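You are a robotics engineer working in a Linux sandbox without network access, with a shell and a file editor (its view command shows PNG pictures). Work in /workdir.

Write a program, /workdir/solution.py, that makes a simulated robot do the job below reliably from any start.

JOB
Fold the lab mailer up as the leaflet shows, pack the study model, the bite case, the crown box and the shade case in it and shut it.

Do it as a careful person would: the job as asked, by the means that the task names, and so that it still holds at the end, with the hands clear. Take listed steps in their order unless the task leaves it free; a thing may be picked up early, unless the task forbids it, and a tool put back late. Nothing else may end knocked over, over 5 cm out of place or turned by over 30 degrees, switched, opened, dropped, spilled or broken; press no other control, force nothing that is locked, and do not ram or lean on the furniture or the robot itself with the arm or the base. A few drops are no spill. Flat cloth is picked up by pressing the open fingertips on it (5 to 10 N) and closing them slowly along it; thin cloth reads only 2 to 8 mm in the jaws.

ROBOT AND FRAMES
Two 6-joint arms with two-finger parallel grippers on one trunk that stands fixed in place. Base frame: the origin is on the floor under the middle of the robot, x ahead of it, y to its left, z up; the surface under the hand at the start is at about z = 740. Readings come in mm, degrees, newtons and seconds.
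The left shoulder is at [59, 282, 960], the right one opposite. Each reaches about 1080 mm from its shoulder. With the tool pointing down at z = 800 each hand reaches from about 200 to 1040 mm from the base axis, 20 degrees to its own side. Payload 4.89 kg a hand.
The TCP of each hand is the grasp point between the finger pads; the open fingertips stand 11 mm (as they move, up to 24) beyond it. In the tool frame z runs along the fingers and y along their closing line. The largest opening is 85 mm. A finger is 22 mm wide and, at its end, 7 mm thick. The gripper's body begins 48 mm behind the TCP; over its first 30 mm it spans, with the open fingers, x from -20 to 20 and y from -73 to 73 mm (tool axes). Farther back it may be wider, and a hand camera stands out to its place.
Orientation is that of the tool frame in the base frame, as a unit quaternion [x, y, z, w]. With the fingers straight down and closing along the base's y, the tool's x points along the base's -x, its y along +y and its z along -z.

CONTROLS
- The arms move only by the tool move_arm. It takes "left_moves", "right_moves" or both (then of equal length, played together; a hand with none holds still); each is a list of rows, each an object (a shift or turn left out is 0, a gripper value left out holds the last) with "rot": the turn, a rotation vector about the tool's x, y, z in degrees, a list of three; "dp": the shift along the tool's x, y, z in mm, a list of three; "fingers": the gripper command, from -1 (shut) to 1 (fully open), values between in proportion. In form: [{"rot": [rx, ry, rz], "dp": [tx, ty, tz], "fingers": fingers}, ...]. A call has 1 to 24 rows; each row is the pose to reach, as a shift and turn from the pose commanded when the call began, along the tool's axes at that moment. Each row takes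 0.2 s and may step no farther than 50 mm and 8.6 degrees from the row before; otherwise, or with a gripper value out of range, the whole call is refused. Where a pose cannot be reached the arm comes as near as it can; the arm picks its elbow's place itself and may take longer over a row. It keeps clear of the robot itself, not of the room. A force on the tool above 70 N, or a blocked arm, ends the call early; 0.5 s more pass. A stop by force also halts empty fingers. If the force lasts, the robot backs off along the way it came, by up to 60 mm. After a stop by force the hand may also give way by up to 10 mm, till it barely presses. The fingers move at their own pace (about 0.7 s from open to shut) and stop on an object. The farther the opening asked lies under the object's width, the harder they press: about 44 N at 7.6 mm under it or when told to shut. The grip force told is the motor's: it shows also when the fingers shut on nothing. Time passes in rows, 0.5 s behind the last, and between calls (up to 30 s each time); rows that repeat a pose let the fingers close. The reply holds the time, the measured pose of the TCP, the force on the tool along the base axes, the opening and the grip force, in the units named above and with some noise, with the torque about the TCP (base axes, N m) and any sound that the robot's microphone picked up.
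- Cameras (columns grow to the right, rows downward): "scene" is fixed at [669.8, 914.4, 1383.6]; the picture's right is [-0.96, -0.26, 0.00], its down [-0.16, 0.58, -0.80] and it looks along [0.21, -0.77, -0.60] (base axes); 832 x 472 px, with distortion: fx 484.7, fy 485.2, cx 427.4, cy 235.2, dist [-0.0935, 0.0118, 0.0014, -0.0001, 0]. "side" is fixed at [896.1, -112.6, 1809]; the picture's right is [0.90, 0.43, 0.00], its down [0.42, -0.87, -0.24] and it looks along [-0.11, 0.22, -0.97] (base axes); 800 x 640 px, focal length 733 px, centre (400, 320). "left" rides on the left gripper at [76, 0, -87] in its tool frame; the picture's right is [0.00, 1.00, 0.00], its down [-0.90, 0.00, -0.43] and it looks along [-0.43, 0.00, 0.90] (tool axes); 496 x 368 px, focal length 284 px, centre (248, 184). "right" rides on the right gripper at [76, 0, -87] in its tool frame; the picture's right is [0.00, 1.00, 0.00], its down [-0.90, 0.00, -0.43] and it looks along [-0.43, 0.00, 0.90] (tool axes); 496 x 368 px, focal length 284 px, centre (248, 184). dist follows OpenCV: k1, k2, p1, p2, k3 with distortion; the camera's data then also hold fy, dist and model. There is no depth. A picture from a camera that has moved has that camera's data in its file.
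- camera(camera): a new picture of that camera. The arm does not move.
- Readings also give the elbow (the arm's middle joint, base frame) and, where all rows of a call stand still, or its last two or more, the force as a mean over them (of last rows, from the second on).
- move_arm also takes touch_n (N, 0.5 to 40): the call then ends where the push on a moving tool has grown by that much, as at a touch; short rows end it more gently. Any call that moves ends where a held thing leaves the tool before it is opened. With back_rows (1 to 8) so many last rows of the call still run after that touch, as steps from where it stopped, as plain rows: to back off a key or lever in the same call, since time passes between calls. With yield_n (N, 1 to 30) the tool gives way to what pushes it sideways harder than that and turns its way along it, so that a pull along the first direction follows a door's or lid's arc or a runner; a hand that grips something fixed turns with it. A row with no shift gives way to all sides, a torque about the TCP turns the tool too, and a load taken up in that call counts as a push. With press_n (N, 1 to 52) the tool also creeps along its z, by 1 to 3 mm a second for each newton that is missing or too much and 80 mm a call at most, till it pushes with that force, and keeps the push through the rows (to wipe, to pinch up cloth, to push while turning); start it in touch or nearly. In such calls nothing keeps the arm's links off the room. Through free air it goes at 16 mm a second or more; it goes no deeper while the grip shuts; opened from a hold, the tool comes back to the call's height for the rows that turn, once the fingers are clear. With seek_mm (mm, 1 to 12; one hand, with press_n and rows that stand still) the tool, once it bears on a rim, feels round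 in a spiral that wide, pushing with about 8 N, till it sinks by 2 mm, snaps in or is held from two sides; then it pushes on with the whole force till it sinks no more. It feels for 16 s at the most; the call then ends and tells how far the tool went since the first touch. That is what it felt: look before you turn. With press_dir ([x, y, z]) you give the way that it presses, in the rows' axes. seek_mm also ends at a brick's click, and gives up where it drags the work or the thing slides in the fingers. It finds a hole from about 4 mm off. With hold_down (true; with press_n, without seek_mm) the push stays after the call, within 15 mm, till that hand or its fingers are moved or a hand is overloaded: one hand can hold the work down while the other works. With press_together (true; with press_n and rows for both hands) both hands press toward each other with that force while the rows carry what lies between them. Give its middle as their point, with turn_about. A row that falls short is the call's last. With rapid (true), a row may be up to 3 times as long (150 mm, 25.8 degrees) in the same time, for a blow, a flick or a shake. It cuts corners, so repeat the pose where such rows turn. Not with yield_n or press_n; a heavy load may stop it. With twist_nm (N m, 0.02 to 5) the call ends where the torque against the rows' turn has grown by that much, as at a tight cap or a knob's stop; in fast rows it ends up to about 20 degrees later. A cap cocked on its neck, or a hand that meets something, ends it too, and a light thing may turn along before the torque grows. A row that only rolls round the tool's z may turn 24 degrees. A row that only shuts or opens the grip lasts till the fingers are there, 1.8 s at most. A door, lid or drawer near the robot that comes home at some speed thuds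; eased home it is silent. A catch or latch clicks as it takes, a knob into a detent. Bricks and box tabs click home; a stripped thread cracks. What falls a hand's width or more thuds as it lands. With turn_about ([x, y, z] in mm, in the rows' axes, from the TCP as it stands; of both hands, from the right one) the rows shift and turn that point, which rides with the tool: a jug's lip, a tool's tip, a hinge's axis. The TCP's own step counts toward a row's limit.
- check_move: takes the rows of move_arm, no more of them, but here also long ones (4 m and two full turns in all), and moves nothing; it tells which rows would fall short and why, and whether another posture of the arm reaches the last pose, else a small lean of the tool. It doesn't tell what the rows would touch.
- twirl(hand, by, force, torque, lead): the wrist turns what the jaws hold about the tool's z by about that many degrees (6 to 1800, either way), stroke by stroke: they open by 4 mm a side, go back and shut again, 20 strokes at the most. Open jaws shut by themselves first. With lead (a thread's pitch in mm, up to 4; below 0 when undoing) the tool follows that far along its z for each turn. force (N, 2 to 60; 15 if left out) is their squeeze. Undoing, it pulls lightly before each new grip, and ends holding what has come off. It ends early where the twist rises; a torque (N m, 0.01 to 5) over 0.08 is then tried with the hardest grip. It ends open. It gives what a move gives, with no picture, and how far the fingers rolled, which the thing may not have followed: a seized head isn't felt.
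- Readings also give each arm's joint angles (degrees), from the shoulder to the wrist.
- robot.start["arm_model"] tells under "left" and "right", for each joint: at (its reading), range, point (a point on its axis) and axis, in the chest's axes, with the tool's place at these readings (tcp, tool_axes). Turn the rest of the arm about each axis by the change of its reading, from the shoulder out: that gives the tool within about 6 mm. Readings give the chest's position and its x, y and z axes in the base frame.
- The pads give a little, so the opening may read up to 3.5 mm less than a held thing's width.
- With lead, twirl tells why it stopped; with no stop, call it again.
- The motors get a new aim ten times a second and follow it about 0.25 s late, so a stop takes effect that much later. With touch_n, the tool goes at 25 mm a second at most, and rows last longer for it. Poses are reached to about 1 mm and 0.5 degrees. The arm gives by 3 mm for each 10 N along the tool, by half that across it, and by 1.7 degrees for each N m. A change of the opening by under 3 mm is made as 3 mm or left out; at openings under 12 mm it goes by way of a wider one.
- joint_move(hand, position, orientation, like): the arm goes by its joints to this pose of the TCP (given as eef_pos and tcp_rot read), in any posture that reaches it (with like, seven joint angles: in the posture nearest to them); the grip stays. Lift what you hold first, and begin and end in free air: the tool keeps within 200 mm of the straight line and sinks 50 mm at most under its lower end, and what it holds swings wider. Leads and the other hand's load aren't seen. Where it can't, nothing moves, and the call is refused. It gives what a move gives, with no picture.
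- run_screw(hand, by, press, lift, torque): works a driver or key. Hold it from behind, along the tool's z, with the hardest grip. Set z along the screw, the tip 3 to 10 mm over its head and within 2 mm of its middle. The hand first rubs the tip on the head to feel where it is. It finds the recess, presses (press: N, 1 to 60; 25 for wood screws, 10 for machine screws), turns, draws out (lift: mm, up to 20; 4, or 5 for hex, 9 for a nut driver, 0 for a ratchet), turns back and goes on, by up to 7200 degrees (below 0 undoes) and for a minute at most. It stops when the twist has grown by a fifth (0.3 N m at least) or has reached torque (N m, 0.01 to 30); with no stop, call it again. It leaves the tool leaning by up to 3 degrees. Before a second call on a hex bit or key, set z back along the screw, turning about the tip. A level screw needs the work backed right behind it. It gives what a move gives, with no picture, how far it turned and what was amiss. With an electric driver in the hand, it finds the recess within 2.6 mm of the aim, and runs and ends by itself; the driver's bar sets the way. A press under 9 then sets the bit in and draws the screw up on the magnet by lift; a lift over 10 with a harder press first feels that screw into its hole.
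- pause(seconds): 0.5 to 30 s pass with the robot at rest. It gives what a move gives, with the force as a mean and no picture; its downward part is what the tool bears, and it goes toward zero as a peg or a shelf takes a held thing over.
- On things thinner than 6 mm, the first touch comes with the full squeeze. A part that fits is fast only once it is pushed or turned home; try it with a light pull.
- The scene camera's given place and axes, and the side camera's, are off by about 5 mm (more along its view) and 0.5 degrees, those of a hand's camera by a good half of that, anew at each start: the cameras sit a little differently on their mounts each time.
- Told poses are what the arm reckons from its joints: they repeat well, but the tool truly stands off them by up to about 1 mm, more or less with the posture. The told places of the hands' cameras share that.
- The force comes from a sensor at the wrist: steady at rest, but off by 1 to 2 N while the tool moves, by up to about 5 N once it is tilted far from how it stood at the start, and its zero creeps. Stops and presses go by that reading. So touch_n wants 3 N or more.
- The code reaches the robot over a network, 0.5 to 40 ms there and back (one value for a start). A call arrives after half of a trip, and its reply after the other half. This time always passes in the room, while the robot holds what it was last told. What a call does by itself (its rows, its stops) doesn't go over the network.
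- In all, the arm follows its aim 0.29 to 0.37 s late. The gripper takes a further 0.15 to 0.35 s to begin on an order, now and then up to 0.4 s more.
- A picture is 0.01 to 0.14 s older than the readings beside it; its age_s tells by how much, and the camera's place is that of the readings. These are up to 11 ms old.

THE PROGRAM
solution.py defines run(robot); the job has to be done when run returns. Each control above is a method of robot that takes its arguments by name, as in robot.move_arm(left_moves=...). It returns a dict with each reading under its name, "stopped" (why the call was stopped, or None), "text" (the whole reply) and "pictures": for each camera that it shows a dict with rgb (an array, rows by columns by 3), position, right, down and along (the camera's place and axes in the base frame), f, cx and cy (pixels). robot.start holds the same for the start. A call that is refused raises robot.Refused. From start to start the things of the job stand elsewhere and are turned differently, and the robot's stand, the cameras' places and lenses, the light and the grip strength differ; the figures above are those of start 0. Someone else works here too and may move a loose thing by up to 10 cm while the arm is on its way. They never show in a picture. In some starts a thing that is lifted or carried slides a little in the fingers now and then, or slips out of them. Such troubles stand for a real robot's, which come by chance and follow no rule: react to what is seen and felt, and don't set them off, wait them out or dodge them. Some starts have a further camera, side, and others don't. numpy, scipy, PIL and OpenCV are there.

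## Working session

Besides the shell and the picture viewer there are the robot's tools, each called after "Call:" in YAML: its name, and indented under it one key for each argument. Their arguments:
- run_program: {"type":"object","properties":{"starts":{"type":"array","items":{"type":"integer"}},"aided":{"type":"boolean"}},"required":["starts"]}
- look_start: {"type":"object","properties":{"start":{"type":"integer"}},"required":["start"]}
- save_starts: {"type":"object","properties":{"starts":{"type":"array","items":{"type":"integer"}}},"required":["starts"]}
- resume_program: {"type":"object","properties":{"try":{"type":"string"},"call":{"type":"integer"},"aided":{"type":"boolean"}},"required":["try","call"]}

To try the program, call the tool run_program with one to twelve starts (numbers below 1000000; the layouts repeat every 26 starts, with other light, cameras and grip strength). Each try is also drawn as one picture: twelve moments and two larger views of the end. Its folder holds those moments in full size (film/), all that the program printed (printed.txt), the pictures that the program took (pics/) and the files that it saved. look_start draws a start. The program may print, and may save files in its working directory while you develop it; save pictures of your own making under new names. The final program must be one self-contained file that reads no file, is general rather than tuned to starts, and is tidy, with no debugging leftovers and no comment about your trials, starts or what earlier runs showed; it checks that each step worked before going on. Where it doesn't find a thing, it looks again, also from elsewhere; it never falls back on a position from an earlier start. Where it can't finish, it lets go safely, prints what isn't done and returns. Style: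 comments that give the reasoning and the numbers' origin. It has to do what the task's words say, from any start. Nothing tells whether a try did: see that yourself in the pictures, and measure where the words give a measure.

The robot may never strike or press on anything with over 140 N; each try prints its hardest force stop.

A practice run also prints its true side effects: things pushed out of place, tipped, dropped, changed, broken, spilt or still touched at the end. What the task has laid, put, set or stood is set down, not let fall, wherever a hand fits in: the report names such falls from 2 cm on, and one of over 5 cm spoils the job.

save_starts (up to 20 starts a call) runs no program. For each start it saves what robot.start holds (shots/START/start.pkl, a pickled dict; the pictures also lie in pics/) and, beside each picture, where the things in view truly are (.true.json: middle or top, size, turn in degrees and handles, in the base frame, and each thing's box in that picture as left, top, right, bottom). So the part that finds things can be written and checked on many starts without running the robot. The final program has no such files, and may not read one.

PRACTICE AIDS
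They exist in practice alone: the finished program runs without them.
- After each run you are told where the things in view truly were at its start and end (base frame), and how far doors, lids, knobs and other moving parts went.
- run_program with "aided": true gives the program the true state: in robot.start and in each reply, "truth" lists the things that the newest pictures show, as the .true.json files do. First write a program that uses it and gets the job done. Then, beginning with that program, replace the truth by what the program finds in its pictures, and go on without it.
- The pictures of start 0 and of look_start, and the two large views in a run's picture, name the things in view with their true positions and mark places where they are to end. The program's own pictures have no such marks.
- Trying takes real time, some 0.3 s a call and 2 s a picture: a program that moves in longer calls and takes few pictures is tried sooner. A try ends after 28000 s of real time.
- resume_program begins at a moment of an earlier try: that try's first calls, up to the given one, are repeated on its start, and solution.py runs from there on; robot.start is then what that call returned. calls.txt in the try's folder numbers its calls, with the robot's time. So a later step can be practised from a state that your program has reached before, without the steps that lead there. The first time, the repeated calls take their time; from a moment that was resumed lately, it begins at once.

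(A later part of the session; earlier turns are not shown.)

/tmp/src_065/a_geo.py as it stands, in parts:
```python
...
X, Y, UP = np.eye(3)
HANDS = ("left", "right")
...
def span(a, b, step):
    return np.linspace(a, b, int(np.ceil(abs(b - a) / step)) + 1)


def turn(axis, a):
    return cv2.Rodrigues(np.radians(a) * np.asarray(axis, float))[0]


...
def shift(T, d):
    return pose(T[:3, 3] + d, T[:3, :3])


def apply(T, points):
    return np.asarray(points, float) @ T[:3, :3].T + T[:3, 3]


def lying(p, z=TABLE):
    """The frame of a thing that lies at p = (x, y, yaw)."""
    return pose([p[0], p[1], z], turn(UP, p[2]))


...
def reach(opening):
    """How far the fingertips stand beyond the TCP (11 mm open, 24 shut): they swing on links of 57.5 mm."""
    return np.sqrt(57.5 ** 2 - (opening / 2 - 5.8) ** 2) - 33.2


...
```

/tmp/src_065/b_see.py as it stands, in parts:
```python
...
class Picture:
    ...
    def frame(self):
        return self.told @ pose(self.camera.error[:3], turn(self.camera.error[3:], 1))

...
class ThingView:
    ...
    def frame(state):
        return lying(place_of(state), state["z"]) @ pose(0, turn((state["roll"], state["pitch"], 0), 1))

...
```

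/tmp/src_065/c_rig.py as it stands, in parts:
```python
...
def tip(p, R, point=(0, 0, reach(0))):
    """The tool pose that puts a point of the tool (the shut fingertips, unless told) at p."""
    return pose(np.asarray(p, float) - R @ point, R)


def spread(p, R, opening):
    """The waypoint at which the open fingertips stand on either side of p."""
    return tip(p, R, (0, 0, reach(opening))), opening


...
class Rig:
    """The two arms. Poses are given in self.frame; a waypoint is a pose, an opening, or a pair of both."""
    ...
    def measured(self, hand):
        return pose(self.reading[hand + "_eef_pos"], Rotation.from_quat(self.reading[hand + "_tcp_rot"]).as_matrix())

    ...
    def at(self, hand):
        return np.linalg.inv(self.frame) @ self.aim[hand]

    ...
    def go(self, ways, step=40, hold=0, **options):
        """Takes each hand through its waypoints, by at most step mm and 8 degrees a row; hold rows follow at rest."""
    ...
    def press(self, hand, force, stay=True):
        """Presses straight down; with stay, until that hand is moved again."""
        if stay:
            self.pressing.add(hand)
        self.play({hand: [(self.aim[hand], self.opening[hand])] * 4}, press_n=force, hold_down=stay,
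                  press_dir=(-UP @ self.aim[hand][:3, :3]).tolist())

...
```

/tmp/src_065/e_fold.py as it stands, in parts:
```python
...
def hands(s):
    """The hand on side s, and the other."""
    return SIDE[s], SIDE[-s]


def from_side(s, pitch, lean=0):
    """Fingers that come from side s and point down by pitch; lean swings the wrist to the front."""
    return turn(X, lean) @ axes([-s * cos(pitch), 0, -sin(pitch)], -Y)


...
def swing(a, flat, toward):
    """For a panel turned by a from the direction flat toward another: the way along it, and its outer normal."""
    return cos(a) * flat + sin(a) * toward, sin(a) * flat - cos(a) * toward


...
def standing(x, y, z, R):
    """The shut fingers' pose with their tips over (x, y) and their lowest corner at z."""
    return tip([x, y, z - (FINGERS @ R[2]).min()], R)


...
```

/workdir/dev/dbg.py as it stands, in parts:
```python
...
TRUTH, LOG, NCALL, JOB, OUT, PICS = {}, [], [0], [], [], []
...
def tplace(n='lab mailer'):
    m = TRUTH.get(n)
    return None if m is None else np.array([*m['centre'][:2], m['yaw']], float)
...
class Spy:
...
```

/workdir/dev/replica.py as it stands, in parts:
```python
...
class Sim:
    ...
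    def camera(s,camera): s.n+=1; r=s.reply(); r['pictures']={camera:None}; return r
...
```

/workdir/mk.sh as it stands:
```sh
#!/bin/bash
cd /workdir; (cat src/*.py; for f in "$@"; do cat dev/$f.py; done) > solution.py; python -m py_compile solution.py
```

View /tmp/s183b.png

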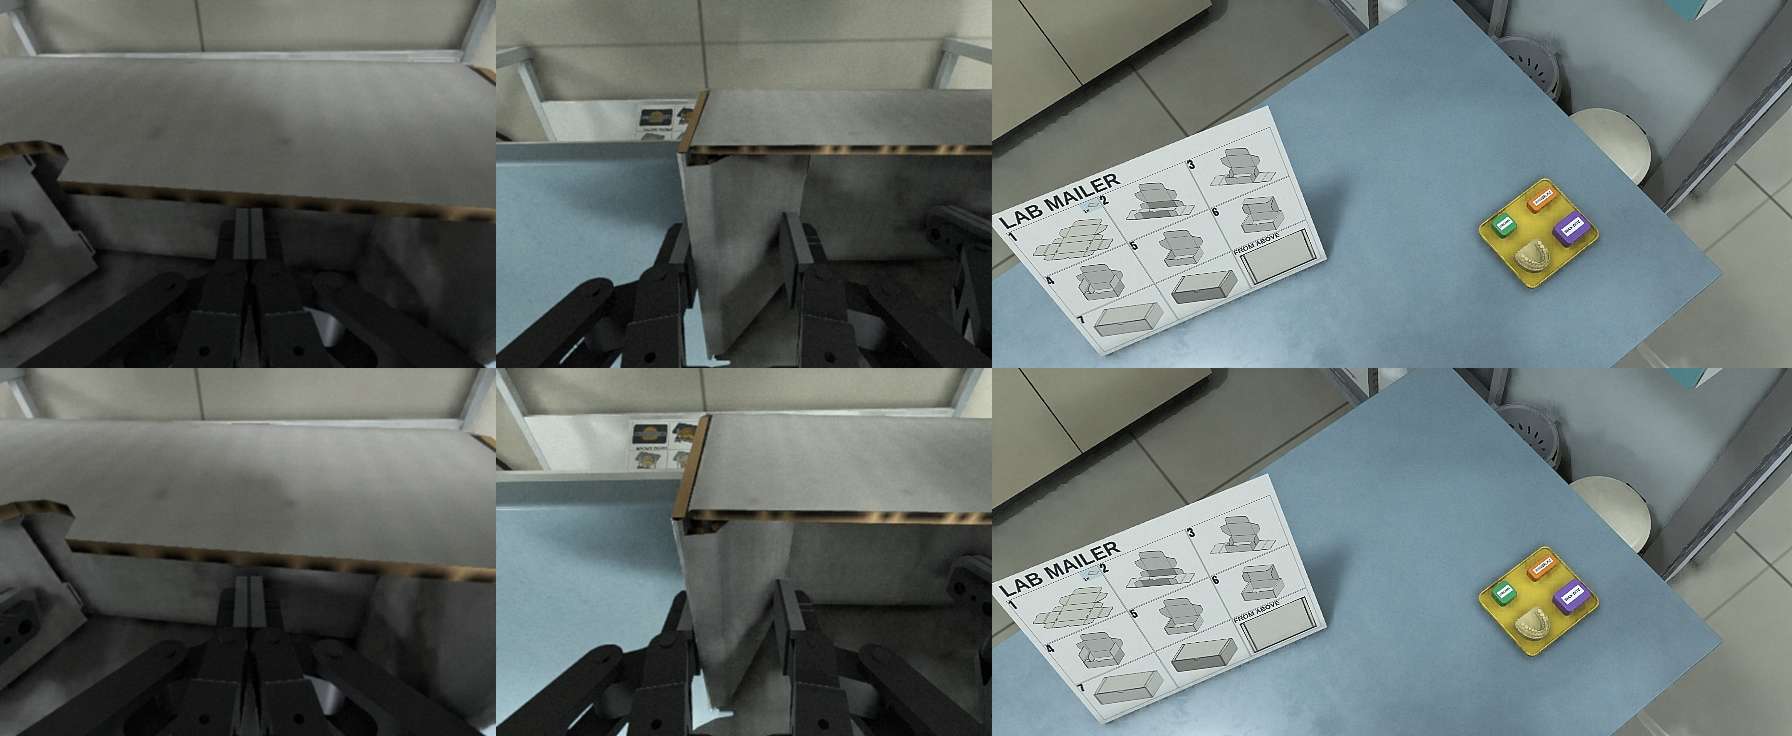

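```bash
cd /workdir && cat > dev/peek2.py <<'EOF'

def run(robot):
    spy = Spy(robot); rig = Rig(spy); s = 1
    def astride(z, opening, t=1):
        return spread([s * (100.5 - max(opening, 11) / 2), 42 * t, z], from_side(s, 90, 9 + 30 * t), opening)
    rig.frame = rig.measured('right') @ np.linalg.inv(astride(30, 36, 0)[0])
    print(rig.frame.round(3).tolist()); print('left in frame', (np.linalg.inv(rig.frame) @ rig.measured('left'))[:3, 3])
    rig.opening['right'] = 36
    for t in np.linspace(0, 1, 16):
        try:
            rig.go({'right': astride(30 - 11 * t, 36 - 8 * t, t)[0] if round(t * 15) % 3 else astride(30 - 11 * t, 36 - 8 * t, t)}, hold=1)
        except Trouble as e: print(e); break
        r = rig.reading
        print(f'{t:.2f}', *[r[f'{h}_{k}'] for h in HANDS for k in ('eef_pos', 'force', 'moment', 'grip_width')], tplace())
    spy.camera(camera='scene'); spy.camera(camera='left'); spy.camera(camera='right')
EOF
./mk.sh dbg peek2
```

```text
(no output)
```

Call:
resume_program:
  try: "065_start183"
  call: 174
  aided: true

```text
start 183: the program ran to its end; ended at 400 s after 19 calls; force stops 0; side effects: lab mailer is still touched; lab mailer right inner is still touched; lab mailer right side is still touched; picture: runs/069_start183/film.png
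truly, at the start (base frame, mm): lab mailer middle [751.0, 136.0, 741.0], turned -122.0 degrees; study model middle [799.0, -198.0, 759.0], turned -90.0 degrees; lab mailer inside top [754.0, 134.0, 743.0], turned -122.0 degrees; bite case middle [798.0, -284.0, 758.0], turned -90.0 degrees; crown box middle [878.0, -196.0, 756.0], turned -90.0 degrees; shade case middle [874.0, -284.0, 755.0], turned -90.0 degrees; lab mailer right front ear middle [614.0, 81.0, 741.0], turned to -0.0 degrees (shut 90.0, open 0.0); lab mailer front wall middle [677.0, 183.0, 741.0], turned to 0.0 degrees (shut 90.0, open 0.0); lab mailer right outer wall middle [682.0, 27.0, 741.0], turned to -0.0 degrees (shut 90.0, open 0.0); lab mailer right wall top middle [664.0, -1.0, 741.0], turned to 0.0 degrees (shut 90.0, open 0.0); lab mailer right inner wall middle [646.0, -29.0, 741.0], turned to 0.0 degrees (shut 90.0, open 0.0); yellow job tray middle [832.0, -240.0, 745.0], turned -90.0 degrees; lab mailer left front ear middle [742.0, 284.0, 741.0], turned to -0.0 degrees (shut 90.0, open 0.0); lab mailer right back ear middle [759.0, -11.0, 741.0], turned to 0.0 degrees (shut 90.0, open 0.0); lab mailer back wall middle [824.0, 90.0, 741.0], turned to -0.0 degrees (shut 90.0, open 0.0); lab mailer left outer wall middle [820.0, 245.0, 741.0], turned to -0.0 degrees (shut 90.0, open 0.0)
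truly, at the end (base frame, mm): lab mailer middle [593.0, 261.0, 741.0], turned -91.0 degrees; study model middle [799.0, -198.0, 759.0], turned -90.0 degrees; bite case middle [798.0, -284.0, 758.0], turned -90.0 degrees; crown box middle [878.0, -196.0, 756.0], turned -90.0 degrees; shade case middle [874.0, -284.0, 755.0], turned -90.0 degrees; lab mailer right inner wall middle [592.0, 180.0, 773.0], turned to 61.5 degrees (shut 90.0, open 0.0); lab mailer right outer wall middle [591.0, 163.0, 772.0], turned to 90.0 degrees (shut 90.0, open 0.0); lab mailer right wall top middle [591.0, 167.0, 802.0], turned to 97.9 degrees (shut 90.0, open 0.0); lab mailer left inner wall middle [595.0, 353.0, 773.0], turned to 93.8 degrees (shut 90.0, open 0.0); lab mailer back wall middle [651.0, 260.0, 772.0], turned to 88.0 degrees (shut 90.0, open 0.0); lab mailer right front ear middle [559.0, 167.0, 772.0], turned to 90.1 degrees (shut 90.0, open 0.0); lab mailer left outer wall middle [595.0, 360.0, 772.0], turned to 89.5 degrees (shut 90.0, open 0.0); lab mailer left wall top middle [595.0, 357.0, 803.0], turned to 85.5 degrees (shut 90.0, open 0.0); lab mailer front wall middle [536.0, 262.0, 772.0], turned to 88.0 degrees (shut 90.0, open 0.0); lab mailer right lid wing middle [650.0, 151.0, 858.0], turned to 0.0 degrees (shut 90.0, open 0.0); lab mailer lid middle [653.0, 260.0, 857.0], turned to 1.0 degrees (shut 90.0, open 0.0)
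truly, parts that move: lab mailer right front ear turns from 90 (shut) to 0 (open) degrees: -0 at the start, -0 to 90.1 on the way, 90.1 at the end; lab mailer front wall turns from 90 (shut) to 0 (open) degrees: 0 at the start, 0 to 88 on the way, 88 at the end; lab mailer right outer wall turns from 90 (shut) to 0 (open) degrees: -0 at the start, -0 to 90.2 on the way, 90 at the end; lab mailer right wall top turns from 90 (shut) to 0 (open) degrees: 0 at the start, 0 to 98.9 on the way, 97.9 at the end; lab mailer right inner wall turns from 90 (shut) to 0 (open) degrees: 0 at the start, 0 to 61.5 on the way, 61.5 at the end; lab mailer left front ear turns from 90 (shut) to 0 (open) degrees: -0 at the start, -0 to -0 on the way, -0 at the end; lab mailer right back ear turns from 90 (shut) to 0 (open) degrees: 0 at the start, 0 to 0 on the way, 0 at the end; lab mailer back wall turns from 90 (shut) to 0 (open) degrees: -0 at the start, -0 to 88 on the way, 88 at the end
8, -0.001, 261.696], [-0.001, 0.001, 1.0, 740.613], [0.0, 0.0, 0.0, 1.0]]
left in frame [-35.3  12.   27.5]
0.00 [604.7, 296.6, 768.2] [-6.7, -0.8, 36.2] [0.0, 0.27, 0.02] 0.0 [587.1, 179.2, 793.2] [-0.9, 0.5, 1.8] [0.15, 0.05, 0.03] 36.4 [593. 261. -91.]
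0.07 [604.7, 296.6, 768.2] [-6.6, -1.3, 36.8] [0.05, 0.3, 0.01] 0.0 [588.7, 179.2, 792.1] [-0.7, 1.8, 0.6] [0.11, 0.01, 0.01] 36.4 [593. 261. -91.]
0.13 [604.7, 296.6, 768.2] [-6.7, -1.0, 35.9] [0.0, 0.25, 0.03] 0.0 [590.8, 178.7, 791.4] [-0.6, 0.4, 1.8] [0.1, 0.01, 0.03] 36.0 [593. 261. -91.]
0.20 [604.8, 296.6, 768.2] [-6.6, -0.9, 36.0] [0.0, 0.25, 0.02] 0.0 [592.7, 178.2, 790.9] [-0.3, 1.0, 0.8] [0.07, 0.02, 0.01] 34.0 [593. 261. -91.]
0.27 [604.8, 296.6, 768.2] [-6.2, -1.0, 35.6] [0.01, 0.27, 0.01] 0.0 [594.6, 178.0, 789.6] [-0.8, 0.4, 1.2] [0.05, 0.02, 0.02] 33.6 [593. 261. -91.]
0.33 [604.8, 296.6, 768.2] [-6.3, -0.9, 36.2] [0.01, 0.3, 0.02] 0.0 [597.2, 176.9, 788.7] [-0.8, 1.3, 1.7] [0.03, 0.02, 0.01] 33.6 [593. 261. -91.]
0.40 [604.8, 296.6, 768.2] [-6.4, -0.9, 36.1] [-0.01, 0.28, 0.01] 0.0 [599.1, 177.1, 787.7] [-1.2, 0.9, 1.5] [0.08, 0.02, 0.03] 33.6 [593. 261. -91.]
0.47 [604.8, 296.6, 768.2] [-6.0, -0.9, 36.0] [-0.01, 0.29, 0.01] 0.0 [601.0, 177.0, 787.3] [-0.6, 0.9, 1.7] [0.04, 0.04, 0.02] 33.6 [593. 261. -91.]
0.53 [604.8, 296.6, 768.2] [-6.1, -1.2, 35.9] [0.01, 0.28, 0.03] 0.0 [602.9, 176.2, 786.1] [-0.5, 1.4, 1.5] [0.01, -0.03, 0.01] 33.6 [593. 261. -91.]
0.60 [604.9, 296.6, 768.2] [-5.8, -0.9, 36.0] [-0.01, 0.31, 0.01] 0.0 [604.6, 176.1, 784.5] [-1.3, 0.8, 1.3] [0.07, -0.02, 0.06] 30.8 [593. 261. -91.]
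0.67 [604.9, 296.6, 768.2] [-6.2, -0.8, 36.2] [-0.03, 0.25, 0.0] 0.0 [606.7, 175.1, 783.4] [-0.6, 1.5, 1.3] [0.02, 0.03, 0.02] 30.8 [593. 261. -91.]
0.73 [604.9, 296.6, 768.2] [-5.7, -0.8, 36.2] [-0.01, 0.29, 0.01] 0.0 [608.6, 175.2, 782.7] [-1.1, 1.8, 1.1] [-0.05, -0.02, 0.01] 30.8 [593. 261. -91.]
0.80 [604.9, 296.6, 768.2] [-5.9, -0.8, 35.8] [-0.03, 0.26, 0.01] 0.0 [611.2, 175.0, 781.2] [-0.1, 1.2, 1.2] [0.02, -0.04, 0.01] 30.8 [593. 261. -91.]
0.87 [604.9, 296.6, 768.2] [-6.0, -1.1, 36.0] [0.02, 0.25, 0.04] 0.0 [613.1, 174.8, 780.1] [-0.4, 1.5, 1.9] [-0.06, 0.0, -0.03] 29.3 [593. 261. -91.]
0.93 [604.9, 296.6, 768.2] [-5.8, -0.9, 35.8] [-0.01, 0.24, 0.01] 0.0 [614.5, 174.6, 779.8] [-1.9, -0.2, 2.8] [0.01, -0.02, 0.09] 29.3 [593. 261. -91.]
1.00 [605.0, 296.6, 768.2] [-5.8, -0.9, 35.7] [0.01, 0.23, 0.02] 0.0 [616.9, 173.6, 778.5] [-2.0, -0.7, 3.9] [0.02, 0.1, 0.13] 28.0 [593. 261. -91.]
```

```bash
cd /workdir && cat > dev/peek2.py <<'EOF'

def run(robot):
    spy = Spy(robot); rig = Rig(spy); s = 1
    def astride(z, opening, t=1):
        return spread([s * (100.5 - max(opening, 11) / 2), 42 * t, z], from_side(s, 90, 9 + 30 * t), opening)
    def show(tag):
        r = rig.reading
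        print(tag, *[r[f'{h}_{k}'] for h in HANDS for k in ('eef_pos', 'force', 'grip_width')], tplace())
    F = rig.measured('right') @ np.linalg.inv(astride(30, 36, 0)[0])
    yaw = np.degrees(np.arctan2(F[1, 0], F[0, 0])); print(F[:3, 3], yaw)
    rig.opening['right'] = 36
    for dx, dy in ((0, 0), (-2, 0), (-2, 1), (-2, 2), (-2, 3), (-2, 4), (-4, 4), (-6, 4)):
        rig.frame = lying((F[0, 3] + dx, F[1, 3] + dy, yaw))
        try:
            rig.go({'right': [astride(30 - 11 * t, 36 - 8 * t, t) for t in span(0, 1, .2)]}); show((dx, dy))
            rig.go({'right': [astride(30 - 11 * t, 36, t) for t in span(1, 0, .2)]}, hold=2)
        except Trouble as e: print(e); show((dx, dy)); break
EOF
./mk.sh dbg peek2; grep -l 'passed its limit' runs/*/printed.txt runs/*/trace.txt 2>/dev/null; grep -h 'passed its limit' runs/0[3-6]*/trace.txt | cut -c1-150
```

```text
runs/009_start23/printed.txt
runs/040_start12/printed.txt
runs/040_start20/printed.txt
runs/040_start3/printed.txt
runs/041_start102/printed.txt
runs/041_start103/printed.txt
runs/043_start109/printed.txt
runs/043_start114/printed.txt
runs/065_start183/printed.txt
runs/068_start183/printed.txt
runs/043_start109/trace.txt
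runs/043_start114/trace.txt
* [199] roll_side:1054 ['stops so far: 1, the hardest at 70 N', 'stopped in row 6 (left hand): the force on the tool passed its limit at 70 N (the rea
* [177] roll_side:1054 ['stops so far: 1, the hardest at 70 N', 'stopped in row 7 (left hand): the force on the tool passed its limit at 70 N (the rea
```

Call:
resume_program:
  try: "065_start183"
  call: 174
  aided: true

```text
start 183: the program ran to its end; ended at 413 s after 15 calls; force stops 1, the hardest at 70 N; side effects: lab mailer is still touched; lab mailer right side is still touched; lab mailer right inner is still touched; picture: runs/070_start183/film.png
truly, at the start (base frame, mm): lab mailer middle [751.0, 136.0, 741.0], turned -122.0 degrees; study model middle [799.0, -198.0, 759.0], turned -90.0 degrees; lab mailer inside top [754.0, 134.0, 743.0], turned -122.0 degrees; bite case middle [798.0, -284.0, 758.0], turned -90.0 degrees; crown box middle [878.0, -196.0, 756.0], turned -90.0 degrees; shade case middle [874.0, -284.0, 755.0], turned -90.0 degrees; lab mailer right front ear middle [614.0, 81.0, 741.0], turned to -0.0 degrees (shut 90.0, open 0.0); lab mailer front wall middle [677.0, 183.0, 741.0], turned to 0.0 degrees (shut 90.0, open 0.0); lab mailer right outer wall middle [682.0, 27.0, 741.0], turned to -0.0 degrees (shut 90.0, open 0.0); lab mailer right wall top middle [664.0, -1.0, 741.0], turned to 0.0 degrees (shut 90.0, open 0.0); lab mailer right inner wall middle [646.0, -29.0, 741.0], turned to 0.0 degrees (shut 90.0, open 0.0); yellow job tray middle [832.0, -240.0, 745.0], turned -90.0 degrees; lab mailer left front ear middle [742.0, 284.0, 741.0], turned to -0.0 degrees (shut 90.0, open 0.0); lab mailer right back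 ear middle [759.0, -11.0, 741.0], turned to 0.0 degrees (shut 90.0, open 0.0); lab mailer back wall middle [824.0, 90.0, 741.0], turned to -0.0 degrees (shut 90.0, open 0.0); lab mailer left outer wall middle [820.0, 245.0, 741.0], turned to -0.0 degrees (shut 90.0, open 0.0)
truly, at the end (base frame, mm): lab mailer middle [595.0, 266.0, 742.0], turned -90.0 degrees; study model middle [799.0, -198.0, 759.0], turned -90.0 degrees; lab mailer inside top [599.0, 266.0, 743.0], turned -90.0 degrees; bite case middle [798.0, -284.0, 758.0], turned -90.0 degrees; crown box middle [878.0, -196.0, 756.0], turned -90.0 degrees; shade case middle [874.0, -284.0, 755.0], turned -90.0 degrees; lab mailer right inner wall middle [595.0, 187.0, 774.0], turned to 58.1 degrees (shut 90.0, open 0.0); lab mailer right outer wall middle [595.0, 168.0, 772.0], turned to 90.4 degrees (shut 90.0, open 0.0); lab mailer right wall top middle [595.0, 172.0, 802.0], turned to 98.5 degrees (shut 90.0, open 0.0); lab mailer right front ear middle [562.0, 173.0, 772.0], turned to 92.9 degrees (shut 90.0, open 0.0); lab mailer back wall middle [652.0, 266.0, 772.0], turned to 88.2 degrees (shut 90.0, open 0.0); lab mailer left inner wall middle [595.0, 358.0, 773.0], turned to 93.7 degrees (shut 90.0, open 0.0); lab mailer left outer wall middle [595.0, 365.0, 772.0], turned to 89.5 degrees (shut 90.0, open 0.0); lab mailer left wall top middle [595.0, 362.0, 803.0], turned to 85.6 degrees (shut 90.0, open 0.0); lab mailer front wall middle [537.0, 266.0, 772.0], turned to 87.9 degrees (shut 90.0, open 0.0); lab mailer right lid wing middle [655.0, 157.0, 858.0], turned to 0.0 degrees (shut 90.0, open 0.0)
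truly, parts that move: lab mailer right front ear turns from 90 (shut) to 0 (open) degrees: -0 at the start, -0 to 93.2 on the way, 92.9 at the end; lab mailer front wall turns from 90 (shut) to 0 (open) degrees: 0 at the start, 0 to 87.9 on the way, 87.9 at the end; lab mailer right outer wall turns from 90 (shut) to 0 (open) degrees: -0 at the start, -0 to 90.5 on the way, 90.4 at the end; lab mailer right wall top turns from 90 (shut) to 0 (open) degrees: 0 at the start, 0 to 99 on the way, 98.5 at the end; lab mailer right inner wall turns from 90 (shut) to 0 (open) degrees: 0 at the start, 0 to 61.4 on the way, 58.1 at the end; lab mailer left front ear turns from 90 (shut) to 0 (open) degrees: -0 at the start, -0 to -0 on the way, -0 at the end; lab mailer right back ear turns from 90 (shut) to 0 (open) degrees: 0 at the start, 0 to 0 on the way, 0 at the end; lab mailer back wall turns from 90 (shut) to 0 (open) degrees: -0 at the start, -0 to 88.2 on the way, 88.2 at the end
[592.1 261.7 740.6] -91.02794601132399
(0, 0) [604.8, 296.8, 768.2] [-6.2, -0.1, 36.0] 0.0 [617.1, 174.1, 777.8] [-1.7, 0.0, 3.7] 28.8 [594. 261. -91.]
(-2, 0) [605.1, 297.1, 768.2] [-5.2, 0.3, 35.4] 0.0 [614.8, 174.3, 778.9] [-1.4, -2.7, 4.5] 28.4 [595. 262. -90.]
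(-2, 1) [605.4, 297.3, 768.2] [-3.9, 1.1, 35.0] 0.0 [614.0, 175.2, 781.3] [-4.2, -3.1, 9.0] 28.8 [595. 262. -89.]
(-2, 2) [605.4, 297.6, 768.2] [-4.1, 2.3, 35.1] 0.0 [614.4, 175.8, 781.4] [-4.6, -8.7, 8.7] 29.3 [596. 262. -89.]
(-2, 3) [605.1, 298.5, 768.3] [-3.6, 4.6, 34.8] 0.0 [614.3, 176.8, 782.0] [-5.6, -10.0, 10.7] 29.5 [597. 263. -88.]
(-2, 4) [605.3, 298.5, 768.3] [-3.7, 5.4, 34.4] 0.0 [614.6, 177.6, 782.2] [-5.0, -12.3, 10.7] 29.5 [597. 264. -88.]
the arm stopped in row 6 (left hand): the force on the tool passed its limit at 70 N (the readings are from after the stop); the commanded pose is now the measured one
(-4, 4) [604.6, 299.7, 769.1] [-2.4, -0.2, 4.2] 0.0 [600.6, 180.3, 784.2] [0.4, -1.6, 0.7] 27.6 [595. 266. -90.]
```

```bash
cd /workdir && cat > dev/peek3.py <<'EOF'

def run(robot):
    """clearance between the two hands, in free air"""
    spy = Spy(robot); rig = Rig(spy)
    rig.go({h: shift(rig.at(h), [-60, 0, 120]) for h in HANDS})
    rig.frame = shift(lying((545, 261, -90)), 110 * UP)
    for s, roll in ((1, 0), (1, 25), (1, -25), (-1, 0), (-1, 25)):
        near, far = hands(s)
        def astride(z, opening, t=1):
            return spread([s * (100.5 - max(opening, 11) / 2), 42 * t, z], from_side(s, 90, 9 + 30 * t), opening)
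        def one_jaw(which, point, pitch, opening):
            jaw = (0, which * s * opening / 2, reach(opening))
            return tip([s * point[0], 0, point[1]], from_side(s, pitch, 9), jaw), opening
        def holder(d): return standing(2 - s * (35 - d), 20, 3, from_side(-s, 83, 17) @ turn(UP, -s * roll)), 0
        rig.go({near: one_jaw(-1, (130, 48), 80, 52), far: holder(-20)}, hold=2)
        phases = {'pitch': [one_jaw(-1, (100.5, 48), 80, 52), one_jaw(-1, (100.5, 48), 90, 52)],
                  'down': [one_jaw(-1, (100.5, 48 - 18 * t), 90, 52 - 16 * t) for t in span(0, 1, 0.25)],
                  'lean': [astride(30 - 11 * t, 36 - 8 * t, t) for t in span(0, 1, 0.2)]}
        hit = False
        for d in range(0, 31, 3):
            rig.go({near: one_jaw(-1, (115, 48), 80, 52), far: holder(d)}, hold=2)
            for name, way in phases.items():
                try: hit = rig.go({near: way}, touch_n=4, hold=1)
                except Trouble as e: print(e); hit = True
                if hit:
                    r = rig.reading
                    print(s, roll, 'touch at', d, name, rig.at(near)[:3, 3], r['left_force'], r['right_force']); break
            if hit: break
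        else: print(s, roll, 'no touch')
        spy.camera(camera='scene')
        rig.go({near: shift(rig.at(near), s * 20 * X)})
EOF
./mk.sh dbg peek3
```

```text
(no output)
```

Call:
resume_program:
  try: "065_start183"
  call: 164

```text
start 183: the program ran to its end; ended at 467 s after 66 calls; force stops 0; side effects: none; picture: runs/071_start183/film.png
truly, at the start (base frame, mm): lab mailer middle [751.0, 136.0, 741.0], turned -122.0 degrees; study model middle [799.0, -198.0, 759.0], turned -90.0 degrees; lab mailer inside top [754.0, 134.0, 743.0], turned -122.0 degrees; bite case middle [798.0, -284.0, 758.0], turned -90.0 degrees; crown box middle [878.0, -196.0, 756.0], turned -90.0 degrees; shade case middle [874.0, -284.0, 755.0], turned -90.0 degrees; lab mailer right front ear middle [614.0, 81.0, 741.0], turned to -0.0 degrees (shut 90.0, open 0.0); lab mailer front wall middle [677.0, 183.0, 741.0], turned to 0.0 degrees (shut 90.0, open 0.0); lab mailer right outer wall middle [682.0, 27.0, 741.0], turned to -0.0 degrees (shut 90.0, open 0.0); lab mailer right wall top middle [664.0, -1.0, 741.0], turned to 0.0 degrees (shut 90.0, open 0.0); lab mailer right inner wall middle [646.0, -29.0, 741.0], turned to 0.0 degrees (shut 90.0, open 0.0); yellow job tray middle [832.0, -240.0, 745.0], turned -90.0 degrees; lab mailer left front ear middle [742.0, 284.0, 741.0], turned to -0.0 degrees (shut 90.0, open 0.0); lab mailer right back ear middle [759.0, -11.0, 741.0], turned to 0.0 degrees (shut 90.0, open 0.0); lab mailer back wall middle [824.0, 90.0, 741.0], turned to -0.0 degrees (shut 90.0, open 0.0); lab mailer left outer wall middle [820.0, 245.0, 741.0], turned to -0.0 degrees (shut 90.0, open 0.0)
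truly, at the end (base frame, mm): lab mailer middle [593.0, 261.0, 741.0], turned -91.0 degrees; study model middle [799.0, -198.0, 759.0], turned -90.0 degrees; lab mailer inside top [597.0, 261.0, 743.0], turned -91.0 degrees; bite case middle [798.0, -284.0, 758.0], turned -90.0 degrees; crown box middle [878.0, -196.0, 756.0], turned -90.0 degrees; shade case middle [874.0, -284.0, 755.0], turned -90.0 degrees; lab mailer lid middle [652.0, 260.0, 857.0], turned to 1.1 degrees (shut 90.0, open 0.0); lab mailer front wall middle [535.0, 262.0, 772.0], turned to 87.9 degrees (shut 90.0, open 0.0); lab mailer tuck flap middle [653.0, 260.0, 939.0], turned to 1.1 degrees (shut 90.0, open 0.0); lab mailer right lid wing middle [650.0, 151.0, 858.0], turned to 0.0 degrees (shut 90.0, open 0.0); lab mailer right front ear middle [558.0, 167.0, 772.0], turned to 90.4 degrees (shut 90.0, open 0.0); lab mailer left wall top middle [594.0, 357.0, 803.0], turned to 85.5 degrees (shut 90.0, open 0.0); lab mailer left lid wing middle [654.0, 370.0, 858.0], turned to 0.0 degrees (shut 90.0, open 0.0); lab mailer right back ear middle [623.0, 167.0, 772.0], turned to 93.4 degrees (shut 90.0, open 0.0); lab mailer back wall middle [650.0, 260.0, 772.0], turned to 87.9 degrees (shut 90.0, open 0.0); lab mailer left front ear middle [562.0, 357.0, 772.0], turned to 89.5 degrees (shut 90.0, open 0.0)
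truly, parts that move: lab mailer right front ear turns from 90 (shut) to 0 (open) degrees: -0 at the start, -10.7 to 159.1 on the way, 90.4 at the end; lab mailer front wall turns from 90 (shut) to 0 (open) degrees: 0 at the start, -1.2 to 140 on the way, 87.9 at the end; lab mailer right outer wall turns from 90 (shut) to 0 (open) degrees: -0 at the start, -0 to -0 on the way, 0 at the end; lab mailer right wall top turns from 90 (shut) to 0 (open) degrees: 0 at the start, 0 to 0 on the way, 0 at the end; lab mailer right inner wall turns from 90 (shut) to 0 (open) degrees: 0 at the start, 0 to 0 on the way, 0 at the end; lab mailer left front ear turns from 90 (shut) to 0 (open) degrees: -0 at the start, -10.7 to 160.7 on the way, 89.5 at the end; lab mailer right back ear turns from 90 (shut) to 0 (open) degrees: 0 at the start, -5.4 to 163.3 on the way, 93.4 at the end; lab mailer back wall turns from 90 (shut) to 0 (open) degrees: -0 at the start, -0.2 to 142.2 on the way, 87.9 at the end
1 0 touch at 0 pitch [73.9 -3.  69. ] [0.1, -0.2, -0.1] [-0.3, -1.3, 0.2]
1 25 touch at 6 pitch [75.9 -3.2 70.4] [0.9, -0.5, 0.3] [-0.7, -0.6, -0.3]
1 -25 touch at 9 pitch [75.  -3.4 69. ] [-0.7, -0.9, 0.2] [0.3, -0.5, 0.6]
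-1 0 touch at 6 pitch [-75.8  -3.6  69.3] [-0.1, -0.2, 0.1] [0.3, -0.7, 0.5]
-1 25 touch at 9 pitch [-75.3  -3.9  69.8] [-0.4, -0.7, -0.3] [0.6, -0.8, 0.4]
```

```bash
cd /workdir && cat > dev/peek3.py <<'EOF'

def run(robot):
    """clearance between the two hands, in free air"""
    spy = Spy(robot); rig = Rig(spy)
    rig.go({h: shift(rig.at(h), [-60, 0, 120]) for h in HANDS})
    rig.frame = shift(lying((545, 261, -90)), 110 * UP)
    for s, roll in ((1, 0), (1, -20), (1, -35), (1, 35), (-1, 0), (-1, -35)):
        near, far = hands(s)
        def astride(z, opening, t=1):
            return spread([s * (100.5 - max(opening, 11) / 2), 42 * t, z], from_side(s, 90, 9 + 30 * t), opening)
        def one_jaw(which, point, pitch, opening):
            jaw = (0, which * s * opening / 2, reach(opening))
            return tip([s * point[0], 0, point[1]], from_side(s, pitch, 9), jaw), opening
        def over(b):
            along, normal = swing(b, UP, -X)
            return one_jaw(1, ([98.3, 0, 62.4] + 45 * along + 3 * normal)[::2], np.interp(b, [0, 60], [25, 48]), 52)
        def holder(d): return standing(2 - s * (35 - d), 20, 3, from_side(-s, 83, 17) @ turn(UP, -s * roll)), 0
        rig.go({near: one_jaw(-1, (130, 48), 80, 52), far: holder(-20)}, hold=2)
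        poses = {'over60': over(60), 'p70': one_jaw(-1, (100.5, 48), 70, 52), 'p90': one_jaw(-1, (100.5, 48), 90, 52), 'd.5': one_jaw(-1, (100.5, 39), 90, 44),
                 **{f'lean{t}': astride(30 - 11 * t, 36 - 8 * t, t) for t in (0, .35, .7, 1)}}
        out = []
        for name, wp in poses.items():
            rig.go({near: wp, far: holder(-12)}, hold=3)
            try: hit = rig.go({far: holder(30)}, step=1.8, touch_n=4)
            except Trouble as e: hit = 'F'
            r = rig.reading
            out.append(f"{name}:{s * (rig.at(far) - holder(0)[0])[0, 3]:.1f}{'' if hit is True else '+' if not hit else 'F'}({np.linalg.norm(r[near + '_force']):.0f})")
            rig.go({far: holder(-12)})
        print(s, roll, 'cam x', apply(holder(0)[0], (76, 0, -87)), *out)
        rig.go({near: shift(rig.at(near), s * 20 * X)})
EOF
./mk.sh dbg peek3
```

```text
(no output)
```

Call:
resume_program:
  try: "065_start183"
  call: 164

```text
start 183: the program ran to its end; ended at 736 s after 157 calls; force stops 0; side effects: none; picture: runs/072_start183/film.png
truly, at the start (base frame, mm): lab mailer middle [751.0, 136.0, 741.0], turned -122.0 degrees; study model middle [799.0, -198.0, 759.0], turned -90.0 degrees; lab mailer inside top [754.0, 134.0, 743.0], turned -122.0 degrees; bite case middle [798.0, -284.0, 758.0], turned -90.0 degrees; crown box middle [878.0, -196.0, 756.0], turned -90.0 degrees; shade case middle [874.0, -284.0, 755.0], turned -90.0 degrees; lab mailer right front ear middle [614.0, 81.0, 741.0], turned to -0.0 degrees (shut 90.0, open 0.0); lab mailer front wall middle [677.0, 183.0, 741.0], turned to 0.0 degrees (shut 90.0, open 0.0); lab mailer right outer wall middle [682.0, 27.0, 741.0], turned to -0.0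 degrees (shut 90.0, open 0.0); lab mailer right wall top middle [664.0, -1.0, 741.0], turned to 0.0 degrees (shut 90.0, open 0.0); lab mailer right inner wall middle [646.0, -29.0, 741.0], turned to 0.0 degrees (shut 90.0, open 0.0); yellow job tray middle [832.0, -240.0, 745.0], turned -90.0 degrees; lab mailer left front ear middle [742.0, 284.0, 741.0], turned to -0.0 degrees (shut 90.0, open 0.0); lab mailer right back ear middle [759.0, -11.0, 741.0], turned to 0.0 degrees (shut 90.0, open 0.0); lab mailer back wall middle [824.0, 90.0, 741.0], turned to -0.0 degrees (shut 90.0, open 0.0); lab mailer left outer wall middle [820.0, 245.0, 741.0], turned to -0.0 degrees (shut 90.0, open 0.0)
truly, at the end (base frame, mm): lab mailer middle [593.0, 261.0, 741.0], turned -91.0 degrees; study model middle [799.0, -198.0, 759.0], turned -90.0 degrees; lab mailer inside top [597.0, 261.0, 743.0], turned -91.0 degrees; bite case middle [798.0, -284.0, 758.0], turned -90.0 degrees; crown box middle [878.0, -196.0, 756.0], turned -90.0 degrees; shade case middle [874.0, -284.0, 755.0], turned -90.0 degrees; lab mailer left lid wing middle [654.0, 370.0, 858.0], turned to 0.0 degrees (shut 90.0, open 0.0); lab mailer left wall top middle [594.0, 357.0, 803.0], turned to 85.5 degrees (shut 90.0, open 0.0); lab mailer lid middle [652.0, 260.0, 857.0], turned to 1.1 degrees (shut 90.0, open 0.0); lab mailer right lid wing middle [650.0, 151.0, 858.0], turned to 0.0 degrees (shut 90.0, open 0.0); lab mailer right front ear middle [558.0, 167.0, 772.0], turned to 90.4 degrees (shut 90.0, open 0.0); lab mailer left front ear middle [562.0, 357.0, 772.0], turned to 89.5 degrees (shut 90.0, open 0.0); lab mailer left outer wall middle [594.0, 360.0, 772.0], turned to 89.5 degrees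 (shut 90.0, open 0.0); lab mailer left inner wall middle [594.0, 353.0, 773.0], turned to 93.8 degrees (shut 90.0, open 0.0); lab mailer front wall middle [535.0, 262.0, 772.0], turned to 87.9 degrees (shut 90.0, open 0.0); lab mailer tuck flap middle [653.0, 260.0, 939.0], turned to 1.1 degrees (shut 90.0, open 0.0)
truly, parts that move: lab mailer right front ear turns from 90 (shut) to 0 (open) degrees: -0 at the start, -0 to 90.4 on the way, 90.4 at the end; lab mailer front wall turns from 90 (shut) to 0 (open) degrees: 0 at the start, 0 to 87.9 on the way, 87.9 at the end; lab mailer right outer wall turns from 90 (shut) to 0 (open) degrees: -0 at the start, -0 to -0 on the way, 0 at the end; lab mailer right wall top turns from 90 (shut) to 0 (open) degrees: 0 at the start, 0 to 0 on the way, 0 at the end; lab mailer right inner wall turns from 90 (shut) to 0 (open) degrees: 0 at the start, 0 to 0 on the way, 0 at the end; lab mailer left front ear turns from 90 (shut) to 0 (open) degrees: -0 at the start, -0 to 89.5 on the way, 89.5 at the end; lab mailer right back ear turns from 90 (shut) to 0 (open) degrees: 0 at the start, 0 to 93.4 on the way, 93.4 at the end; lab mailer back wall turns from 90 (shut) to 0 (open) degrees: -0 at the start, -0 to 87.9 on the way, 87.9 at the end
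1 0 cam x [-46.5 -84.9  89.9] over60:30.0+(2) p70:30.0+(1) p90:0.1(1) d.5:6.5(1) lean0:10.7(0) lean0.35:11.5(1) lean0.7:10.6(1) lean1:9.6(0)
1 -20 cam x [-72.3 -79.6  88. ] over60:30.0+(2) p70:30.0+(1) p90:7.0(1) d.5:13.2(1) lean0:18.8(1) lean0.35:18.8(1) lean0.7:17.4(1) lean1:16.0(1)
1 -35 cam x [-89.8 -70.2  88.8] over60:30.0+(2) p70:30.0+(1) p90:30.0+(0) d.5:30.0+(0) lean0:30.0+(0) lean0.35:30.0+(0) lean0.7:30.0+(1) lean1:30.0+(1)
1 35 cam x [ -3.3 -73.3  98.3] over60:30.0+(1) p70:30.0+(1) p90:30.0+(0) d.5:30.0+(0) lean0:30.0+(0) lean0.35:30.0+(0) lean0.7:30.0+(1) lean1:30.0+(1)
-1 0 cam x [ 50.5 -84.9  89.9] over60:30.0+(2) p70:30.0+(1) p90:5.1(1) d.5:10.4(1) lean0:14.5(0) lean0.35:14.9(0) lean0.7:12.3(1) lean1:11.7(1)
-1 -35 cam x [ 93.8 -70.2  88.8] over60:30.0+(2) p70:30.0+(1) p90:30.0+(3) d.5:30.0+(0) lean0:30.0+(0) lean0.35:30.0+(0) lean0.7:30.0+(0) lean1:20.3(1)
```

```bash
cd /workdir && grep '^\*' runs/066_start183/trace.txt | grep -v hardest | tail -42 | cut -c1-200 | grep -v confirm | head -24; cat > dev/peek2.py <<'EOF'

def run(robot):
    spy = Spy(robot); rig = Rig(spy); s = 1
    def astride(z, opening, t=1):
        return spread([s * (100.5 - max(opening, 11) / 2), 42 * t, z], from_side(s, 90, 9 + 30 * t), opening)
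    def show(*tag):
        r = rig.reading
        print(*tag, *[r[f'{h}_{k}'] for h in HANDS for k in ('eef_pos', 'force', 'grip_width')], tplace(), TRUTH['lab mailer']['centre'][2])
    rig.opening['right'] = 36; rig.pressing.add('left')
    for dx, dy, da in [(0, 0, 0)] * 6 + [(-3, 0, 0)] * 4 + [(-10, 0, 0)] * 4 + [(0, 1.5, 0)] * 4 + [(0, -1.5, 0)] * 4 + [(0, 0, -2)] * 4 + [(0, 0, 2)] * 4:
        rig.frame = lying(tplace() + (dx, dy, da))
        try:
            rig.go({'right': [astride(30 - 11 * t, 36 - 8 * t, t) for t in span(0, 1, .2)]})
        except Trouble as e:
            show(dx, dy, da, str(e)[:40])
            rig.press('left', 35)
        try: rig.go({'right': [astride(30 - 11 * t, 36, t) for t in span(1, 0, .2)]}, hold=2)
        except Trouble as e:
            show('back', dx, dy, da, str(e)[:40])
            rig.press('left', 35)
    show('end')
EOF
./mk.sh dbg peek2
```

```text
* [77] survey x1 q=0.92 [605.9 259.6 -90.6] err [-1.1  0.6  0.4] BW=82/83 FW=82/83
* [91] survey x1 q=0.91 [587.5 259.9 -90. ] err [-0.5 -0.1 -0. ] 
* [110] survey x1 q=0.94 [588.1 260.2 -90. ] err [-0.9  0.2 -0. ] BW=75/76 FW=75/76 RBE=92/92 RFE=92/91
* [129] survey x1 q=0.94 [588.4 260.5 -90. ] err [-0.6 -0.5 -0. ] BW=74/74 FW=76/77 LBE=94/92 LFE=94/92
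* [148] roll_side:1109 ['stopped in row 5 (left hand): the held thing left the tool; the commanded pose is now the measured one']
* [153] roll_side:1117 ['heard: click, click']
* [161] survey x1 q=0.92 [589.9 261.4 -91. ] err [-1.1  0.4 -0. ] BW=88/88 FW=87/88
* [174] roll_side:1109 ['stopped in row 5 (right hand): the held thing left the tool; the commanded pose is now the measured one']
* [179] roll_side:1117 ['heard: click, click']
* [187] survey x1 q=0.84 [591.8 261.3 -90.2] err [-0.2  0.3 -0.2] BW=89/89 FW=89/89
* [201] survey x1 q=0.84 [663.6 175.2 -90. ] err [-0.4  0.2 -0. ] 
* [206] find x2 study model [ 798.5 -198.   269.9] 746.0 box [373.2 134.9] (58, 52, 26) rp [0 0] err [-0.5  0.   0. ] 0 tilt 0
* [215] survey x1 q=0.87 [663.7 174.9 -90. ] err [-0.3 -0.1 -0. ] 
* [220] find x2 study model [ 798.1 -198.4  270.1] 746.0 box [373.2 134.7] (58, 52, 26) rp [0 0] err [-0.9 -0.4  0. ] 0 tilt 0
* [241] survey x1 q=0.85 [663.7 174.9 -90.1] err [-0.3 -0.1 -0.1] 
* [244] find x1 study model [684.9 209.9 271.4] 742.8 box [-35.   21.1] (58, 52, 26) rp [0 0] err [-0.1 -0.1 -0.2] 3 tilt 0
* [249] find x2 bite case [ 797.6 -284.5   89.2] 746.0 box [459.2 134.9] (56, 44, 24) rp [0 0] err [-0.4 -0.5  0. ] -1 tilt 0
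* [271] survey x1 q=0.85 [663.7 174.8 -90.1] err [-0.3 -0.2 -0.1] 
* [274] find x1 bite case [688.3 137.5  89.5] 742.8 box [37.3 24.6] (56, 44, 24) rp [0 0] err [ 1.3  0.5 -0.2] -1 tilt 0
* [279] find x2 crown box [ 877.7 -196.1   -1.4] 746.0 box [370.7 214.4] (36, 36, 20) rp [0 0] err [-0.3 -0.1  0. ] -1 tilt 0
* [301] survey x1 q=0.84 [664.  174.7 -90. ] err [-0.  -0.3 -0. ] 
* [304] find x1 crown box [643.7 135.8  -0.8] 742.8 box [ 38.9 -20.3] (36, 36, 20) rp [0 0] err [ 0.7 -1.2 -0.2] -1 tilt 0
* [309] find x2 shade case [ 873.9 -284.7   89.4] 746.0 box [459.3 210.2] (56, 26, 18) rp [0 0] err [-0.1 -0.7  0. ] -1 tilt 0
* [331] survey x1 q=0.86 [664.  175.1 -90.1] err [ 0.   0.1 -0.1] 
```

Call:
resume_program:
  try: "065_start183"
  call: 174
  aided: true

```text
start 183: the program ran to its end; ended at 523 s after 64 calls; force stops 0; side effects: lab mailer is still touched; lab mailer right side is still touched; lab mailer right inner is still touched; picture: runs/073_start183/film.png
truly, at the start (base frame, mm): lab mailer middle [751.0, 136.0, 741.0], turned -122.0 degrees; study model middle [799.0, -198.0, 759.0], turned -90.0 degrees; lab mailer inside top [754.0, 134.0, 743.0], turned -122.0 degrees; bite case middle [798.0, -284.0, 758.0], turned -90.0 degrees; crown box middle [878.0, -196.0, 756.0], turned -90.0 degrees; shade case middle [874.0, -284.0, 755.0], turned -90.0 degrees; lab mailer right front ear middle [614.0, 81.0, 741.0], turned to -0.0 degrees (shut 90.0, open 0.0); lab mailer front wall middle [677.0, 183.0, 741.0], turned to 0.0 degrees (shut 90.0, open 0.0); lab mailer right outer wall middle [682.0, 27.0, 741.0], turned to -0.0 degrees (shut 90.0, open 0.0); lab mailer right wall top middle [664.0, -1.0,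 741.0], turned to 0.0 degrees (shut 90.0, open 0.0); lab mailer right inner wall middle [646.0, -29.0, 741.0], turned to 0.0 degrees (shut 90.0, open 0.0); yellow job tray middle [832.0, -240.0, 745.0], turned -90.0 degrees; lab mailer left front ear middle [742.0, 284.0, 741.0], turned to -0.0 degrees (shut 90.0, open 0.0); lab mailer right back ear middle [759.0, -11.0, 741.0], turned to 0.0 degrees (shut 90.0, open 0.0); lab mailer back wall middle [824.0, 90.0, 741.0], turned to -0.0 degrees (shut 90.0, open 0.0); lab mailer left outer wall middle [820.0, 245.0, 741.0], turned to -0.0 degrees (shut 90.0, open 0.0)
truly, at the end (base frame, mm): lab mailer middle [605.0, 265.0, 741.0], turned -81.0 degrees; study model middle [799.0, -198.0, 759.0], turned -90.0 degrees; lab mailer inside top [609.0, 266.0, 743.0], turned -81.0 degrees; bite case middle [798.0, -284.0, 758.0], turned -90.0 degrees; crown box middle [878.0, -196.0, 756.0], turned -90.0 degrees; shade case middle [874.0, -284.0, 755.0], turned -90.0 degrees; lab mailer right inner wall middle [617.0, 193.0, 780.0], turned to 57.0 degrees (shut 90.0, open 0.0); lab mailer right wall top middle [620.0, 171.0, 803.0], turned to 85.3 degrees (shut 90.0, open 0.0); lab mailer right outer wall middle [621.0, 168.0, 772.0], turned to 89.1 degrees (shut 90.0, open 0.0); lab mailer right front ear middle [588.0, 167.0, 772.0], turned to 90.4 degrees (shut 90.0, open 0.0); lab mailer left inner wall middle [591.0, 356.0, 773.0], turned to 93.6 degrees (shut 90.0, open 0.0); lab mailer back wall middle [662.0, 275.0, 772.0], turned to 88.5 degrees (shut 90.0, open 0.0); lab mailer left outer wall middle [590.0, 363.0, 772.0], turned to 89.5 degrees (shut 90.0, open 0.0); lab mailer front wall middle [548.0,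 256.0, 772.0], turned to 87.9 degrees (shut 90.0, open 0.0); lab mailer left wall top middle [590.0, 359.0, 803.0], turned to 85.7 degrees (shut 90.0, open 0.0); lab mailer right lid wing middle [681.0, 167.0, 858.0], turned to 0.0 degrees (shut 90.0, open 0.0)
truly, parts that move: lab mailer right front ear turns from 90 (shut) to 0 (open) degrees: -0 at the start, -0 to 93.6 on the way, 90.4 at the end; lab mailer front wall turns from 90 (shut) to 0 (open) degrees: 0 at the start, 0 to 88 on the way, 87.9 at the end; lab mailer right outer wall turns from 90 (shut) to 0 (open) degrees: -0 at the start, -0 to 90.5 on the way, 89.1 at the end; lab mailer right wall top turns from 90 (shut) to 0 (open) degrees: 0 at the start, 0 to 98.8 on the way, 85.3 at the end; lab mailer right inner wall turns from 90 (shut) to 0 (open) degrees: 0 at the start, 0 to 75.1 on the way, 57 at the end; lab mailer left front ear turns from 90 (shut) to 0 (open) degrees: -0 at the start, -0 to -0 on the way, -0 at the end; lab mailer right back ear turns from 90 (shut) to 0 (open) degrees: 0 at the start, 0 to 0 on the way, 0 at the end; lab mailer back wall turns from 90 (shut) to 0 (open) degrees: -0 at the start, -0 to 88.5 on the way, 88.5 at the end
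end [606.3, 298.8, 768.2] [-1.0, 3.8, 34.2] 0.0 [616.2, 183.5, 792.4] [-0.4, -1.0, -1.0] 36.4 [605. 265. -81.] 741.0
```

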